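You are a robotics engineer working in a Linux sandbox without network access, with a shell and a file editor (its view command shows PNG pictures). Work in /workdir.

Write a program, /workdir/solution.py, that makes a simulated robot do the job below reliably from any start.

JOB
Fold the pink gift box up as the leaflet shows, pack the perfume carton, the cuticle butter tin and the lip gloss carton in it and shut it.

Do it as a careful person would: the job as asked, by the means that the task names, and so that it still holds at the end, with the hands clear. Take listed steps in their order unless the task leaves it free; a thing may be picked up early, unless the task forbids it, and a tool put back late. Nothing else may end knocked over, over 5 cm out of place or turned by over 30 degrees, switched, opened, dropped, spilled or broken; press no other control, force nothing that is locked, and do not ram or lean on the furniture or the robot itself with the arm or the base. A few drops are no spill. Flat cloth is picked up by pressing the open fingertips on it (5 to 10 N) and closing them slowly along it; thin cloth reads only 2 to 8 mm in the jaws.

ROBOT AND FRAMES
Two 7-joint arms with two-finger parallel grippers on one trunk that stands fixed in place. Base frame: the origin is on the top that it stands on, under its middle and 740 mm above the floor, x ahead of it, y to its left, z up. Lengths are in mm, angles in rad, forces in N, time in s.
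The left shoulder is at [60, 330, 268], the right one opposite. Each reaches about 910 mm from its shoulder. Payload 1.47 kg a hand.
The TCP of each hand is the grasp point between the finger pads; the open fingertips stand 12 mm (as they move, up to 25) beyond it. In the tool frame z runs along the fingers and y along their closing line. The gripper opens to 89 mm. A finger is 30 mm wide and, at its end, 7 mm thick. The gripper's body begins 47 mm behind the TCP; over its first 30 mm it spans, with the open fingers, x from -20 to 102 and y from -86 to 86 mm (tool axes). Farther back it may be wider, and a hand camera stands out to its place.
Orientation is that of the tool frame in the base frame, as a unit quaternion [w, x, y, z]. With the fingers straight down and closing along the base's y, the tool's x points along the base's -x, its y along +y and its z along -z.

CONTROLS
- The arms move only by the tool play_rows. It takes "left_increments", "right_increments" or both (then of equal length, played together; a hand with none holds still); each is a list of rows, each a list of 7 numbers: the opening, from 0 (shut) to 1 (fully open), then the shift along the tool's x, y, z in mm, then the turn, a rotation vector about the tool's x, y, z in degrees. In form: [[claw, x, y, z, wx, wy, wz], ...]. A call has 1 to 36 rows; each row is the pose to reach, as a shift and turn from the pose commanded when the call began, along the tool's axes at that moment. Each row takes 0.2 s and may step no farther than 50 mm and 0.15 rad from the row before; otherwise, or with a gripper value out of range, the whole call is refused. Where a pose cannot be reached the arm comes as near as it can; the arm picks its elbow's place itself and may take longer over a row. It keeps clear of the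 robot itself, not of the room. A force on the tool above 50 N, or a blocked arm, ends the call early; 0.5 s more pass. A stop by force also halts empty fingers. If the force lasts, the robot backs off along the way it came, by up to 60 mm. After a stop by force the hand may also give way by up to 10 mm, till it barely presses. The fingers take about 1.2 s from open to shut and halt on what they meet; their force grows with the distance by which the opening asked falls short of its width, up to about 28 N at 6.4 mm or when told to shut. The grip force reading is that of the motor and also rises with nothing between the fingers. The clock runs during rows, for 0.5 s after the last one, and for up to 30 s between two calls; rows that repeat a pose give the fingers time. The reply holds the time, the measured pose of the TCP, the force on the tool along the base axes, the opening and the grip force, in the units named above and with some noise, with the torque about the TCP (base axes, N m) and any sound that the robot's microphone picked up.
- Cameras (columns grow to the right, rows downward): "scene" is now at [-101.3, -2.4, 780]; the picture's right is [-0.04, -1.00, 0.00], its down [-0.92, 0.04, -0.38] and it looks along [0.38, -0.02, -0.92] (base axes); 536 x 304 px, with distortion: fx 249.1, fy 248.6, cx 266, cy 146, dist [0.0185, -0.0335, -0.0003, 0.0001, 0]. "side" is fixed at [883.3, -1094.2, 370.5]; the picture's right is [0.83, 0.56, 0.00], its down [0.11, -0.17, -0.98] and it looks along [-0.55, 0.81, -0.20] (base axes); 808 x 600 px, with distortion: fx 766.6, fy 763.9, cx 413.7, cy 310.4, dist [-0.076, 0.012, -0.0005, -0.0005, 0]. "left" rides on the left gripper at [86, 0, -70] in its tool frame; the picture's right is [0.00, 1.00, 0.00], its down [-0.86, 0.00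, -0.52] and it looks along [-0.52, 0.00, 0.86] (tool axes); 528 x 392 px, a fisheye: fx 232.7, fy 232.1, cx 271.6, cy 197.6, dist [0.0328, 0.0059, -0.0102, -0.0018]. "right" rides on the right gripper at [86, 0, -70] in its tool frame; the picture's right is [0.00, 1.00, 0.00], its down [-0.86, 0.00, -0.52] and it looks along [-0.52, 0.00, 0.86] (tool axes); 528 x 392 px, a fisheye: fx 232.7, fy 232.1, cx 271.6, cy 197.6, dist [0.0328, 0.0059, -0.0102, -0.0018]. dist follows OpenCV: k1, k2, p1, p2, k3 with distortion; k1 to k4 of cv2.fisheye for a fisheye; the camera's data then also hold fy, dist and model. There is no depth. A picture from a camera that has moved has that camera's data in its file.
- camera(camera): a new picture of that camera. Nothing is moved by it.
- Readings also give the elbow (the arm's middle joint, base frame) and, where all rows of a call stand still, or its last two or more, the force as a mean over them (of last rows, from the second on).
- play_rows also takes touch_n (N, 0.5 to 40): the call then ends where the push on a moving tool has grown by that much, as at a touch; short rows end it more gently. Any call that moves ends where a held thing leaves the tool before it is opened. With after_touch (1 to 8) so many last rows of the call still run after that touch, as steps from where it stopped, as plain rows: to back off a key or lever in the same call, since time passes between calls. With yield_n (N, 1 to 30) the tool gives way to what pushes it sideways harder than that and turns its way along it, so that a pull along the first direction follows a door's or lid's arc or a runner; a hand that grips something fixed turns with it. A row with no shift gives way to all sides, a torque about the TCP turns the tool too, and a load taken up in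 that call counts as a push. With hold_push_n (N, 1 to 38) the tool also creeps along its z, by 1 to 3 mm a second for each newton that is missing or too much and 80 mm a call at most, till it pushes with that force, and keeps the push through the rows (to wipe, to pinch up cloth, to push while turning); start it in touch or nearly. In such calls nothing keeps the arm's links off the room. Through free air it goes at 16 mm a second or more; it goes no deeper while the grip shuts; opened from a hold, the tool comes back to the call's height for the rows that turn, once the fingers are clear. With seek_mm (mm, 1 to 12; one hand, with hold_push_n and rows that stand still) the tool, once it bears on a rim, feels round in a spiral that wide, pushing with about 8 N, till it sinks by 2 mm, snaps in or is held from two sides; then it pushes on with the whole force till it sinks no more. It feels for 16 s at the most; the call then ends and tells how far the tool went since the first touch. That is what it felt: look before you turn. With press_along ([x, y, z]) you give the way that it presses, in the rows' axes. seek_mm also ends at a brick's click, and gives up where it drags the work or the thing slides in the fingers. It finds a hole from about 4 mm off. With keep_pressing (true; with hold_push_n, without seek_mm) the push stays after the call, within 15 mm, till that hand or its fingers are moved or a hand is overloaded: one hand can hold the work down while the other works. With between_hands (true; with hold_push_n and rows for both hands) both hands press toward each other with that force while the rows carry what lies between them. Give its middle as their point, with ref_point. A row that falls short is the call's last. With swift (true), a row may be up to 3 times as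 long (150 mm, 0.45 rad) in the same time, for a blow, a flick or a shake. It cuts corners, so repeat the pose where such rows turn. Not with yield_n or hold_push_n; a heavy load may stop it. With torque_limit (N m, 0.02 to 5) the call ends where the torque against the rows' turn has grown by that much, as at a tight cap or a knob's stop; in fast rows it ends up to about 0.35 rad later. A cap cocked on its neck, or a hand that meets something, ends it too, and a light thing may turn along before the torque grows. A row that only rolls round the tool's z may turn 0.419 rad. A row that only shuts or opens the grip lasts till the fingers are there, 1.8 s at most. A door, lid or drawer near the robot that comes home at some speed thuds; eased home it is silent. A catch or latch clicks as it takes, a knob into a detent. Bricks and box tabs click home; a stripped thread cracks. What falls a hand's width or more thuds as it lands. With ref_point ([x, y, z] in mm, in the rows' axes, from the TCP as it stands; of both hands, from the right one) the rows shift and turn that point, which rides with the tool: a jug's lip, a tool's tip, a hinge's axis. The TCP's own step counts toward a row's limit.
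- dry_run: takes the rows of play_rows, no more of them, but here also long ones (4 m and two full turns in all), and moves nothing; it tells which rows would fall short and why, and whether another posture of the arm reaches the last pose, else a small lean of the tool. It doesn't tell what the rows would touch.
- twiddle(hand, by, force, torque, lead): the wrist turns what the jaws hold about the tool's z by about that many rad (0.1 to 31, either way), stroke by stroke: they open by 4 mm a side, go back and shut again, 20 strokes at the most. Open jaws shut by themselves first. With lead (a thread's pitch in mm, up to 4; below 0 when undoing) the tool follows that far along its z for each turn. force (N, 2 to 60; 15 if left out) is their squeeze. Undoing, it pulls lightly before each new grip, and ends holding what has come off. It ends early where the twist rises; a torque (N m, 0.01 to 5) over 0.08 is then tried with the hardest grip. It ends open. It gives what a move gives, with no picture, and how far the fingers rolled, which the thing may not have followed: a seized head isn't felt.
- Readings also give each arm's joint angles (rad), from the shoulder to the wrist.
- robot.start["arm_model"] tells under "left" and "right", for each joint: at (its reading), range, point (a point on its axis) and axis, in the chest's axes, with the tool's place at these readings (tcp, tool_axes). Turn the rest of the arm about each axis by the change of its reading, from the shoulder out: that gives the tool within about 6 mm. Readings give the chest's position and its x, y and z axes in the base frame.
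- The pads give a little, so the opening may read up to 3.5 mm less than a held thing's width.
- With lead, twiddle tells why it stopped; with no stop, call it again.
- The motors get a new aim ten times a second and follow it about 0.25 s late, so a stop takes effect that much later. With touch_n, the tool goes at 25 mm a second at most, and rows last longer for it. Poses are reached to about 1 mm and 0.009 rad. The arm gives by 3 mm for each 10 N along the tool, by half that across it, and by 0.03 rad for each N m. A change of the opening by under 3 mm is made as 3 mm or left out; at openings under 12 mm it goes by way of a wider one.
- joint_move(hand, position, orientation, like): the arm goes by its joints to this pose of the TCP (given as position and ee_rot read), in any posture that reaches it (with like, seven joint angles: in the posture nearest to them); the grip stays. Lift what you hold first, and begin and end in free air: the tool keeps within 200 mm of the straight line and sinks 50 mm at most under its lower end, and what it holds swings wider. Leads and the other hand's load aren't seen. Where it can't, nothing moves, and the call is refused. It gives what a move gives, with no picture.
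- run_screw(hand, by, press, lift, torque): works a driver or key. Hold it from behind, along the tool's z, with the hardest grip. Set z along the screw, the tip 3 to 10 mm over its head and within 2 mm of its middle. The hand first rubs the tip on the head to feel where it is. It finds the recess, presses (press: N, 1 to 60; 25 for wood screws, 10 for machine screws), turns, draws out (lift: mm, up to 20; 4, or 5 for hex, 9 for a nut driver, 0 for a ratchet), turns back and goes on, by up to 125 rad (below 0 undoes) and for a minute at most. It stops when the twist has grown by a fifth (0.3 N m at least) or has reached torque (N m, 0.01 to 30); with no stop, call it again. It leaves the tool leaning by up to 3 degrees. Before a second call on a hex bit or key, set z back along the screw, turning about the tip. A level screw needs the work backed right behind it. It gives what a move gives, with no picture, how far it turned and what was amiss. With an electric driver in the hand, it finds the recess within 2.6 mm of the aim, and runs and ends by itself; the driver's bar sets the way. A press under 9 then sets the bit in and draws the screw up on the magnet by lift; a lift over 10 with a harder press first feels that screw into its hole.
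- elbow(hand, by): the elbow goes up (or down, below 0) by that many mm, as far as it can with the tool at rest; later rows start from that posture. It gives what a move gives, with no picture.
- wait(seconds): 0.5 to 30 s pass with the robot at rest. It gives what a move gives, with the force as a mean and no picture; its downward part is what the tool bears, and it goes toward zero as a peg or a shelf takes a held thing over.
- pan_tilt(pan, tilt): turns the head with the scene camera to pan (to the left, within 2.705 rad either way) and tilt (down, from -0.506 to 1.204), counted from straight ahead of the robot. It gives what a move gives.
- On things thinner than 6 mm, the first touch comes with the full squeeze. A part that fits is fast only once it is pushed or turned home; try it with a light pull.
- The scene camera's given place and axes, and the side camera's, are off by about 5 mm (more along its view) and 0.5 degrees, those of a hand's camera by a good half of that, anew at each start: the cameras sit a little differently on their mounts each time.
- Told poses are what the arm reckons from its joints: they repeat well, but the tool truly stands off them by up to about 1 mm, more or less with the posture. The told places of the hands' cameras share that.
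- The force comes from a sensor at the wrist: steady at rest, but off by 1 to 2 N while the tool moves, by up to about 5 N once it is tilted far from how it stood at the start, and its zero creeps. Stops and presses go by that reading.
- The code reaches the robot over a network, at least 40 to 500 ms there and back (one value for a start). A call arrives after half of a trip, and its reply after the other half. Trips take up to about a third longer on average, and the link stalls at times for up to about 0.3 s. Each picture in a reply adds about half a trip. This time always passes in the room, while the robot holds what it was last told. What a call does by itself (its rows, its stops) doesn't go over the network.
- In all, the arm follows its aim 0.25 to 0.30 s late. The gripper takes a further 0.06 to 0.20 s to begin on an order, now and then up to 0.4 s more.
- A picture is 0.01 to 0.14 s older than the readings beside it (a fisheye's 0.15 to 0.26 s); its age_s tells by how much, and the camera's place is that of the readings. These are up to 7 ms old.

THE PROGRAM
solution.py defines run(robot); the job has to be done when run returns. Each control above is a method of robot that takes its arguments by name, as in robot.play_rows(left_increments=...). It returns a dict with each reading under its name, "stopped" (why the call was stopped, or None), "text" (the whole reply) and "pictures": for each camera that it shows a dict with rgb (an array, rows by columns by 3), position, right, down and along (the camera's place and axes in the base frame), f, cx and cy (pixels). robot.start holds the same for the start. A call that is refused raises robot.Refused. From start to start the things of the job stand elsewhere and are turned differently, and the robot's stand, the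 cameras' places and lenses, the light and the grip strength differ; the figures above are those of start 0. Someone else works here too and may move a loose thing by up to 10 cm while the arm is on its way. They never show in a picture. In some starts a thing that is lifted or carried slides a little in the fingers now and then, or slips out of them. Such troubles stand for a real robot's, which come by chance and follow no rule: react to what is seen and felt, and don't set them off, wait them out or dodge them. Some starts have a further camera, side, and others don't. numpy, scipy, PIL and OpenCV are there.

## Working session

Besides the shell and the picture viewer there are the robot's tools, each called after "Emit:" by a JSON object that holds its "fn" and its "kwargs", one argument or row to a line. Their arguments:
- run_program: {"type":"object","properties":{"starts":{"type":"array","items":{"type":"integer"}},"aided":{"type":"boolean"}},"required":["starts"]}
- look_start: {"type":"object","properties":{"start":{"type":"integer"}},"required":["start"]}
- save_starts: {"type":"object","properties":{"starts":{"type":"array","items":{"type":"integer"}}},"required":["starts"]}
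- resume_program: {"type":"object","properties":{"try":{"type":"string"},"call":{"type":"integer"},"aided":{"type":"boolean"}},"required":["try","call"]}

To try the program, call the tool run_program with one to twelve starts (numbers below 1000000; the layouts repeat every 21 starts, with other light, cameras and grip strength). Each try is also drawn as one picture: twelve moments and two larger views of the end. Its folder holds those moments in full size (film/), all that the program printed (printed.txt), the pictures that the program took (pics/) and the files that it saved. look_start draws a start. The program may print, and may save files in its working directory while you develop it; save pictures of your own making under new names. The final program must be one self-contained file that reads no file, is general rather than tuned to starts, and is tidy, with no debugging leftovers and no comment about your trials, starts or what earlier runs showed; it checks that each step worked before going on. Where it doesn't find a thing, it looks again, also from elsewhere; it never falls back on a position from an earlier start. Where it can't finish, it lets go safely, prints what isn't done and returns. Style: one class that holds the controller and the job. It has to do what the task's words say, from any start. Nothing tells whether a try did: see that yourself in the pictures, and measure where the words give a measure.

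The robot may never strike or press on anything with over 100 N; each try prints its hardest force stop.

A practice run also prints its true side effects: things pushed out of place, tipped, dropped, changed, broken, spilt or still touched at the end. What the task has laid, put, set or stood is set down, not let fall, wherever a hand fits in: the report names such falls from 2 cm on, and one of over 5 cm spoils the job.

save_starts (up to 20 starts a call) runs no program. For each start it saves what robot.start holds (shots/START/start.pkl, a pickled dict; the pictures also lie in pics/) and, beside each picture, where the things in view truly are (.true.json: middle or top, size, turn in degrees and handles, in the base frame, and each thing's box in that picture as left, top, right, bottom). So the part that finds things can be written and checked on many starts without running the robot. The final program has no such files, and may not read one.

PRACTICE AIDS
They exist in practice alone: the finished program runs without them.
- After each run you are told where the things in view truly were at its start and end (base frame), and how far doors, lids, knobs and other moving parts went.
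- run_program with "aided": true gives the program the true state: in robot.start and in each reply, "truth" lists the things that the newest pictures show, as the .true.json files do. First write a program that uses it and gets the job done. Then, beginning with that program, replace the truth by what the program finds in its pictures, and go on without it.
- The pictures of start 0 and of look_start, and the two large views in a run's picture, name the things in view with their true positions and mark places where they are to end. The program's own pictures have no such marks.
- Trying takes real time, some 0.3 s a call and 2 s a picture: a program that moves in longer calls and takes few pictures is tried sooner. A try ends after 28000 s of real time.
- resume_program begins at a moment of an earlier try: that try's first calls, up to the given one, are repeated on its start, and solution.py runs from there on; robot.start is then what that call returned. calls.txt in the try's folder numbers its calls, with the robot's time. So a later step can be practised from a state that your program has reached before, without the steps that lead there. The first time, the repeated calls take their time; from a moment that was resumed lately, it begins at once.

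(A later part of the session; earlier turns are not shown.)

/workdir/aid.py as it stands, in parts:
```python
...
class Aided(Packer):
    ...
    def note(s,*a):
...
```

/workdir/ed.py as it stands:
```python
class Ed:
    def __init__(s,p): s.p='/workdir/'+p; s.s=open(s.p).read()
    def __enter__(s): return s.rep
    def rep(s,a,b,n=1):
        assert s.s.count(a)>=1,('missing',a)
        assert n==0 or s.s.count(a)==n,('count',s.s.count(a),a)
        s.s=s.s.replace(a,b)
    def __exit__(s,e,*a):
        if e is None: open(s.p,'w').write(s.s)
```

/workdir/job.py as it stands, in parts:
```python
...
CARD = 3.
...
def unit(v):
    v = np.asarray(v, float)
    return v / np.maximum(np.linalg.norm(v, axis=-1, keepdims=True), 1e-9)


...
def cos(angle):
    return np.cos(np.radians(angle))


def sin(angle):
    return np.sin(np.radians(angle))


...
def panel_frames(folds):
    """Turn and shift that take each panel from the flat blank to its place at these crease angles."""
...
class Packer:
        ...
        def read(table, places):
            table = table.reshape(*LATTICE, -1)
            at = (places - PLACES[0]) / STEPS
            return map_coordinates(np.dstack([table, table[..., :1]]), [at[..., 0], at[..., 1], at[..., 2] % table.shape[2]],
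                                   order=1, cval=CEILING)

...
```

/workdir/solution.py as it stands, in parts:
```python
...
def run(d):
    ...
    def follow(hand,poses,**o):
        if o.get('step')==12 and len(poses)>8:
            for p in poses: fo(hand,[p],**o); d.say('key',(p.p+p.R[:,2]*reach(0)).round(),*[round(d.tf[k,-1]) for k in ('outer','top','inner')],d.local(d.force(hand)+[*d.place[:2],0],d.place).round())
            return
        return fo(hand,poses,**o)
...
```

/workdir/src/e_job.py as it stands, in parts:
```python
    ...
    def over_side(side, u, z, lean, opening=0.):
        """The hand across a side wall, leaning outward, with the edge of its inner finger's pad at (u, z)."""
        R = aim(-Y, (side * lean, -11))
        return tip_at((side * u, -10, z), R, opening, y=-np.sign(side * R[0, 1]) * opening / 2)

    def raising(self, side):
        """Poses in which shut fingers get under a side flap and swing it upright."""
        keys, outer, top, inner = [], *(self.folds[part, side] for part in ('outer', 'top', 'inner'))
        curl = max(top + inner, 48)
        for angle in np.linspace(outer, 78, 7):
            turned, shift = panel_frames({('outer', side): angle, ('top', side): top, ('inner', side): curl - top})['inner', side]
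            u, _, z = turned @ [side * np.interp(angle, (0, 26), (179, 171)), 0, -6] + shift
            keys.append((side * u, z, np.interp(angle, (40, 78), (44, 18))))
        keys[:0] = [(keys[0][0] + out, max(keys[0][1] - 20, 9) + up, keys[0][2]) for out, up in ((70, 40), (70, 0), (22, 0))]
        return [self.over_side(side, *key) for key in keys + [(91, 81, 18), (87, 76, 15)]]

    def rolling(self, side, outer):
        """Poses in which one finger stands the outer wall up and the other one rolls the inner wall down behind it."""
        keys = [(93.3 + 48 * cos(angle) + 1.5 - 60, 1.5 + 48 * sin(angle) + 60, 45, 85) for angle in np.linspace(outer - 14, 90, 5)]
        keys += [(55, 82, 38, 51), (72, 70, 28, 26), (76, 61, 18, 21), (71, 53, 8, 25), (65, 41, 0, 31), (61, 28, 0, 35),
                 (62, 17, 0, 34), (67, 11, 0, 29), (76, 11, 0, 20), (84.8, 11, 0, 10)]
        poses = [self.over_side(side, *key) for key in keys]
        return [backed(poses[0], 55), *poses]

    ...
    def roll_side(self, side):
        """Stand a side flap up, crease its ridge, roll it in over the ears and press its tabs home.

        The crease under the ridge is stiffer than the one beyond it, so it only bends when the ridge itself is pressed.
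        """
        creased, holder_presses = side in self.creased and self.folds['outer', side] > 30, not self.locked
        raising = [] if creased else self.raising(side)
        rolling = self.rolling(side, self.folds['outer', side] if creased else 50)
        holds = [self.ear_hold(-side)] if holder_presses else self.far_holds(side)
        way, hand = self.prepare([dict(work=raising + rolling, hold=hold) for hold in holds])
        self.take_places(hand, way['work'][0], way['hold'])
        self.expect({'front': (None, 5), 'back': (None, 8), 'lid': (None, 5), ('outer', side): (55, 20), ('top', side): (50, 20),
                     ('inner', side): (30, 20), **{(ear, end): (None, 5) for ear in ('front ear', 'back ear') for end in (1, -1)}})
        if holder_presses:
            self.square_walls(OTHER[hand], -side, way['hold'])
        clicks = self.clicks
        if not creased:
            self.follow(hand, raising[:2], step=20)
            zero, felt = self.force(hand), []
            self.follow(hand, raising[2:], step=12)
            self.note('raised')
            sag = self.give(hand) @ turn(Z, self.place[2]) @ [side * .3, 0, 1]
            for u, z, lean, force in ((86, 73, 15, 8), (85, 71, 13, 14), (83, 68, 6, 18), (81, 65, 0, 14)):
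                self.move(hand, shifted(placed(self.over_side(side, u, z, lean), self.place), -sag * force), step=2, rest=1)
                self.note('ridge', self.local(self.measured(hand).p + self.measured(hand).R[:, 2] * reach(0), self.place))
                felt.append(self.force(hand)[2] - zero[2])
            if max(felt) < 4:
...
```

```bash
cd /workdir && grep -E "nudged|between|square [0-9]" runs/073_start21/full.txt | cut -c1-220; python - <<'E'
from ed import Ed
s=open('src/e_job.py').read()
a=s.index('    def raising(self'); b=s.index('    def rolling(self')
s=s[:a]+'''    def caging(self, side):
        """Poses in which the fingers close loosely round a side flap's inner wall, stand the flap up and let it sink back."""
        def along(outer, lean, opening, depth=22):
            out, across = np.array([sin(lean), cos(lean)]), np.array([-cos(lean), sin(lean)])
            crease = [93.3, CARD / 2] + 63 * np.array([cos(outer), sin(outer)]) + 7 * unit(out + 2 * np.array([cos(outer), sin(outer)]))
            return self.over_side(side, *crease + depth * out + (opening - 3.5) * across, lean, opening)
        entry = [self.over_side(side, u, z, 44, 46.) for u, z in ((217, 82), (217, 43), (172, 43))]
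        return (entry + [along(0, 44, opening) for opening in (46., 40., 34., 28., 22., 16., 11., 7.)]
                + [along(outer, 44 - outer / 2, 7.) for outer in range(12, 85, 12)]
                + [along(64, 14, 7.), along(45, 25, 7.), along(45, 25, 14.), along(45, 25, 14., 90)])

    def raising(self, side, outer):
        """Poses in which shut fingers push a half-raised side flap upright and come to stand on its ridge."""
        keys = []
        for angle in np.linspace(outer, 78, 4):
            turned, shift = panel_frames({('outer', side): angle, ('top', side): 10, ('inner', side): 35})['inner', side]
            u, _, z = turned @ [side * 171, 0, -6] + shift
            keys.append((side * u, z, np.interp(angle, (40, 78), (44, 18))))
        keys[:0] = [(keys[0][0] + out, keys[0][1] + up, keys[0][2]) for out, up in ((70, 20), (60, -15), (22, -15))]
        return [self.over_side(side, *key) for key in keys + [(91, 81, 18), (87, 76, 15)]]

'''+s[b:]
open('src/e_job.py','w').write(s)
with Ed('src/e_job.py') as rep:
    rep("""        creased, holder_presses = side in self.creased and self.folds['outer', side] > 30, not self.locked
        raising = [] if creased else self.raising(side)
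        rolling = self.rolling(side, self.folds['outer', side] if creased else 50)
""","""        outer, holder_presses = self.folds['outer', side], not self.locked
        creased = side in self.creased and outer > 30
        caging = self.caging(side) if outer < 30 else []
        raising = [] if creased else self.raising(side, 44 if caging else outer)
        rolling = self.rolling(side, outer if creased else 50)
""")
    rep("work=raising + rolling","work=caging + raising + rolling")
    rep("""        if not creased:
            self.follow(hand, raising[:2], step=20)
""","""        if caging:
            self.follow(hand, caging, step=12)
            self.note('caged')
        if not creased:
            self.follow(hand, raising[:2], step=20)
""")
E
python build.py; sed -i 's/len(poses)>8/len(poses)>6/; s/for p in poses: fo(hand,\[p\],\*\*o); d.say(.*$/for k in range(0,len(poses),2):\n                fo(hand,poses[k:k+2],**o); p=poses[k:k+2][-1]; d.say("key",(p.p+p.R[:,2]*reach(p.o)).round(),round(d.measured(hand).o),"|",*[round(d.tf[k,-1]) for k in ("outer","top","inner")],d.local(d.force(hand)+[*d.place[:2],0],d.place).round())/' solution.py; cat v/dry1.txt
```

```text
#380 [73/22] nudged 2.8 | be+=90 i-=27 back=88 t-=1 | l[-0. -0. -0.] r[ 0. -1.  0.] [ 257. -141.   89.]
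#382 [75/22] between | be+=82 back=81 | l[-0.  0. -0.] r[ 0. -1.  0.] [ 257. -141.   89.]
#384 [83/22] square 12.12486757270877 [  1.5  -3.2 -11.4] | fe+=91 be+=91 front=93 back=93 | l[ 5.  5. 26.] r[ 1. -2.  0.] [ 257. -144.   89.]
2 F:ttttddtd2.2l[167. -50. -221.] T:c0.1r[180.  80. -165.] B:c2.5r[200. 120. -165.] f+:c0.3l[260. -180.  90.] b+:c1.0l[280. -200.  75.] f-:c0.6r[280. -60. 90.] b-:c0.4r[280. -120.  90.] L:c0.5r[300. -160.  90.] R:c0.4r[220. -140. 105.] tip:c0.2r[260. -100.  75.] L:c0.5r[240. 60. 30.] R:c2.4l[260. -280.  90.] CT:c0.1r[260. -200. 165.] W:c1.3l[260. -340.  60.] W:c0.3r[260. -340.  75.] S:c0.4r[280. -200.  75.] P:0.0l
3 F:ttttdtddtt4.0l[161. -56. -221.] T:c0.2r[160.  80. -165.] B:c3.6r[180. 120. -165.] f+:c0.3l[260. -180.  90.] b+:c1.0l[200. 180.  0.] f-:c0.8r[400. 200.  0.] b-:c0.7l[380. 200. 30.] L:c0.9r[420. 200. 15.] R:c0.3r[220. -160. 105.] tip:c0.1r[260. -160. -180.] L:c0.5l[280. -220.  90.] R:c2.6l[260. -280.  90.] CT:c0.1r[260. -160. -180.] W:c1.7l[280. -320.  75.] W:0.6r S:c0.4r[280. -200.  75.] P:0.0l
4 F:tddtttddtdd2.1l[177. -38. -225.] T:c0.2r[160.  80. -165.] B:c3.8r[280. -180.  90.] f+:0.9l b+:c2.0l[160. 180.  0.] f-:c0.9r[280. -60. 90.] b-:c0.5r[280. -140.  90.] L:c0.6r[200. -240. 135.] R:c0.2r[220. -160. 105.] tip:c0.1r[260. -200. 165.] L:c0.4l[280. -220.  90.] R:c2.9l[260. -280.  90.] CT:c0.1r[260. -200. 165.] W:c1.0l[280. -320.  60.] W:c0.4r[260. -320.  75.] S:c0.4r[280. -200.  75.] P:0.0l
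11 F:ttttdddt1.7l[169. -51. -219.] T:c0.1r[180.  80. -165.] B:c3.5r[280. -180.  90.] f+:0.5l b+:c1.0l[180. 160.  0.] f-:c0.6r[280. -60. 90.] b-:c0.4r[280. -120.  90.] L:c0.6r[300. -160.  90.] R:c0.3r[220. -160. 105.] tip:c0.1r[260. -200. 165.] L:c0.5l[280. -220.  90.] R:c2.2l[280. -280.  90.] CT:c0.1r[260. -200. 165.] W:c1.8l[280. -300.  75.] W:c0.4r[280. -280.  90.] S:c0.4r[280. -200.  75.] P:0.0l
```

Emit:
{"fn": "resume_program", "kwargs": {
  "try": "072_start21",
  "call": 356,
  "aided": true
}}

```text
start 21: the program ran to its end; ended at 1049 s after 27 calls; force stops 1, the hardest at 62 N; side effects: gift right front ear is still touched; gift right back ear is still touched; gift left inner is still touched; picture: runs/074_start21/film.png
truly, at the start (base frame, mm): pink gift box middle [195.0, -210.0, 2.0], turned 90.0 degrees; perfume carton middle [242.0, 240.0, 13.0], turned -6.0 degrees; pink gift box inside top [191.0, -210.0, 3.0], turned 90.0 degrees; cuticle butter tin middle [234.0, 160.0, 13.0], turned -6.0 degrees; lip gloss carton middle [249.0, 309.0, 13.0], turned -6.0 degrees; pink gift box right front ear middle [279.0, -96.0, 2.0], turned to -0.0 degrees (shut 90.0, open 0.0); pink gift box front wall middle [281.0, -210.0, 2.0], turned to 0.0 degrees (shut 90.0, open 0.0); present tray middle [241.0, 230.0, 5.0], turned -6.0 degrees; pink gift box right outer wall middle [195.0, -85.0, 2.0], turned to -0.0 degrees (shut 90.0, open 0.0); pink gift box right wall top middle [194.0, -51.0, 2.0], turned to 0.0 degrees (shut 90.0, open 0.0); pink gift box left front ear middle [280.0, -324.0, 2.0], turned to -0.0 degrees (shut 90.0, open 0.0); pink gift box right inner wall middle [194.0, -16.0, 2.0], turned to 0.0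 degrees (shut 90.0, open 0.0); pink gift box left outer wall middle [196.0, -335.0, 2.0], turned to -0.0 degrees (shut 90.0, open 0.0); pink gift box right back ear middle [111.0, -97.0, 2.0], turned to 0.0 degrees (shut 90.0, open 0.0); pink gift box back wall middle [110.0, -211.0, 2.0], turned to -0.0 degrees (shut 90.0, open 0.0)
truly, at the end (base frame, mm): pink gift box middle [312.0, -196.0, 13.0], turned 92.0 degrees; perfume carton middle [242.0, 240.0, 13.0], turned -6.0 degrees; pink gift box inside top [308.0, -196.0, 14.0], turned 92.0 degrees; cuticle butter tin middle [234.0, 160.0, 13.0], turned -6.0 degrees; lip gloss carton middle [249.0, 309.0, 13.0], turned -6.0 degrees; pink gift box right front ear middle [337.0, -103.0, 31.0], turned to 91.0 degrees (shut 90.0, open 0.0); pink gift box left inner wall middle [317.0, -317.0, 119.0], turned to 16.8 degrees (shut 90.0, open 0.0); pink gift box right back ear middle [279.0, -105.0, 31.0], turned to 90.9 degrees (shut 90.0, open 0.0); pink gift box left wall top middle [317.0, -313.0, 85.0], turned to -1.2 degrees (shut 90.0, open 0.0); pink gift box right outer wall middle [307.0, -72.0, 2.0], turned to 6.8 degrees (shut 90.0, open 0.0); pink gift box right wall top middle [305.0, -37.0, 2.0], turned to 0.7 degrees (shut 90.0, open 0.0); pink gift box left outer wall middle [316.0, -300.0, 53.0], turned to 61.7 degrees (shut 90.0, open 0.0); pink gift box left lid wing middle [266.0, -289.0, 140.0], turned to 1.5 degrees (shut 90.0, open 0.0); pink gift box left front ear middle [344.0, -281.0, 52.0], turned to 88.5 degrees (shut 90.0, open 0.0); pink gift box left back ear middle [286.0, -283.0, 52.0], turned to 88.5 degrees (shut 90.0, open 0.0); pink gift box front wall middle [364.0, -190.0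, 43.0], turned to 92.5 degrees (shut 90.0, open 0.0)
truly, parts that move: pink gift box right front ear turns from 90 (shut) to 0 (open) degrees: -0 at the start, -0 to 91.4 on the way, 91 at the end; pink gift box front wall turns from 90 (shut) to 0 (open) degrees: 0 at the start, 0 to 92.6 on the way, 92.5 at the end; pink gift box right outer wall turns from 90 (shut) to 0 (open) degrees: -0 at the start, -0 to 6.8 on the way, 6.8 at the end; pink gift box right wall top turns from 90 (shut) to 0 (open) degrees: 0 at the start, 0 to 0.7 on the way, 0.7 at the end; pink gift box left front ear turns from 90 (shut) to 0 (open) degrees: -0 at the start, -0 to 88.6 on the way, 88.5 at the end; pink gift box right inner wall turns from 90 (shut) to 0 (open) degrees: 0 at the start, 0 to 0 on the way, -0 at the end; pink gift box left outer wall turns from 90 (shut) to 0 (open) degrees: -0 at the start, -0 to 62.9 on the way, 61.7 at the end; pink gift box right back ear turns from 90 (shut) to 0 (open) degrees: 0 at the start, 0 to 91.4 on the way, 90.9 at the end
#369 key [-234.  -10.   27.] 46 | 0 1 27 [ 0. -1.  0.]
#370 key [-164.  -10.   33.] 46 | 1 6 38 [-1. -2. -0.]
#371 key [-169.  -10.   29.] 34 | 1 6 38 [ 0. -1. -0.]
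#372 key [-173.  -10.   24.] 22 | 1 6 38 [ 0. -2. -0.]
#373 key [-177.  -10.   21.] 10 | 1 6 38 [-0. -2.  0.]
#374 key [-175.  -10.   35.] 8 | 2 11 45 [-1. -0. -2.]
#375 key [-159.  -10.   63.] 3 | 37 2 26 [-4. -0.  2.]
#376 key [-133.  -10.   84.] 3 | 62 -1 16 [-3. -2.  2.]
#377 key [-101.  -10.   93.] 8 | 60 0 20 [-10.   1.   0.]
#378 key [-151.  -10.   71.] 7 | 46 1 25 [-0. -1. -0.]
#379 key [-177.  -10.  135.] 14 | 46 2 28 [ 0. -1.  0.]
#381 key [-150.  -10.   58.] 0 | 50 3 29 [-0. -2.  0.]
#382 key [-124.  -10.   76.] 0 | 63 -2 15 [-29.  -1.   9.]
BLOCKED 383 stopped in row 4 (right hand): the force on the tool passed its limit at 62 N (the readings are from after the stop); the commanded pose is now the measured one [[1.03, 0.48, -0.07, 2.0, 0.35, 0.8, 0.72], [-0.42, -0.34, 0.17, 2.7, 0.42, 1.05, -0.53]]
         ~^^^    d.roll_side(-1)  File "/workdir/job.py", line 1507, in roll_side    ~~~~~~~~~~~^^^^^^^^^^^^^^^^^^^^^^^^^^^^    fo(hand,poses[k:k+2],**o); p=poses[k:k+2][-1]; d.say("key",(p.p+p.R[:,2]*reach(p.o)).round(),round(d.measured(hand).o),"|",*[round(d.tf[k,-1]) for k in ("outer","top","inner")],d.local(d.force(hand)+[*d.place[:2],0],d.place).round())
```

```bash
cd /workdir; ls runs | tail -5; cat solution.py; wc -l src/*.py; cat runs/074_start21/full.txt | cut -c1-220 | tail -120
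```

```text
072_start31
072_start33
072_start36
073_start21
074_start21
import sys; sys.path.insert(0,'/workdir')
from aid import *
@main(Aided)
def run(d):
    d.restore('/workdir/runs/072_start21/at0356.pkl'); regoal(d); d.n=356; d.quiet=True
    tp,fo=d.take_places,d.follow
    def take(*a):
        tp(*a); t=d.tplace(); d.place=np.r_[spread(np.array([[-4.,0,0]]),t)[0,:2],t[2]]
    d.take_places=take
    def follow(hand,poses,**o):
        if o.get('step')==12 and len(poses)>6:
            for k in range(0,len(poses),2):
                fo(hand,poses[k:k+2],**o); p=poses[k:k+2][-1]; d.say("key",(p.p+p.R[:,2]*reach(p.o)).round(),round(d.measured(hand).o),"|",*[round(d.tf[k,-1]) for k in ("outer","top","inner")],d.local(d.force(hand)+[*d.place[:2],0],d.place).round())
            return
        return fo(hand,poses,**o)
    d.follow=follow
    d.roll_side(-1)
   217 src/a_base.py
   188 src/a_bb_vision.py
    23 src/a_c_class.py
   146 src/b_move.py
   318 src/c_plan.py
   289 src/d_see.py
   621 src/e_job.py
  1802 total
#356 [0/1] 0.6 right [ 306.2 -199.3   89.6] None
#358 [6/1]  confirm left 0.84 110 err u-1.8 v-0.6 y-0.6 i-=28-5
#363 [20/1] square right [-0.8  0.2  0.   2.4  0.5  1.3 -1.1] [-0.735, 0.157, -0.023, 2.391, 0.436, 1.297, -1.087] | be+=90 fe+=84 i-=27 back=72 t-=1 front=83 | l[-0. -0. -0.] r[ 0. -1. -0.] [ 304. -198.   90.]
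#364 [25/1] nudged 2.8 | back=88 | l[0. 1. 2.] r[ 0. -1.  0.] [ 302. -202.   90.]
#366 [28/1] between | be+=82 back=81 | l[-0.  0. -0.] r[ 0. -2.  0.] [ 302. -202.   90.]
#368 [42/1] square 11.724867572708764 [  2.   -2.5 -11.8] | fe+=90 be+=90 front=93 back=93 | l[ 7.  4. 27.] r[ 0. -1.  0.] [ 303. -204.   90.]
#369 [46/1]* key [-234.  -10.   27.] 46 | 0 1 27 [ 0. -1.  0.]
#370 [50/1]* key [-164.  -10.   33.] 46 | 1 6 38 [-1. -2. -0.]
#371 [53/1]* key [-169.  -10.   29.] 34 | 1 6 38 [ 0. -1. -0.]
#372 [55/1]* key [-173.  -10.   24.] 22 | 1 6 38 [ 0. -2. -0.]
#373 [58/1]* key [-177.  -10.   21.] 10 | 1 6 38 [-0. -2.  0.]
#374 [61/1]* key [-175.  -10.   35.] 8 | 2 11 45 [-1. -0. -2.]
#375 [65/1]* key [-159.  -10.   63.] 3 | 37 2 26 [-4. -0.  2.]
#376 [68/1]* key [-133.  -10.   84.] 3 | 62 -1 16 [-3. -2.  2.]
#377 [71/1]   ! stopped in row 4 (right hand): the held thing left the tool; the commanded pose is now the measured one
#377 [71/1]* key [-101.  -10.   93.] 8 | 60 0 20 [-10.   1.   0.]
#378 [75/1]* key [-151.  -10.   71.] 7 | 46 1 25 [-0. -1. -0.]
#379 [80/1]* key [-177.  -10.  135.] 14 | 46 2 28 [ 0. -1.  0.]
#379 [80/1] caged | fe+=91 be+=91 o+=1 t-=2 | l[ 7.  3. 28.] r[ 0. -1.  0.] [ 306. -204.   90.]
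#381 [89/1]* key [-150.  -10.   58.] 0 | 50 3 29 [-0. -2.  0.]
#382 [93/1]* key [-124.  -10.   76.] 0 | 63 -2 15 [-29.  -1.   9.]
#383 [96/1]   ! stopped in row 4 (right hand): the force on the tool passed its limit at 62 N (the readings are from after the stop); the commanded pose is now the me
```

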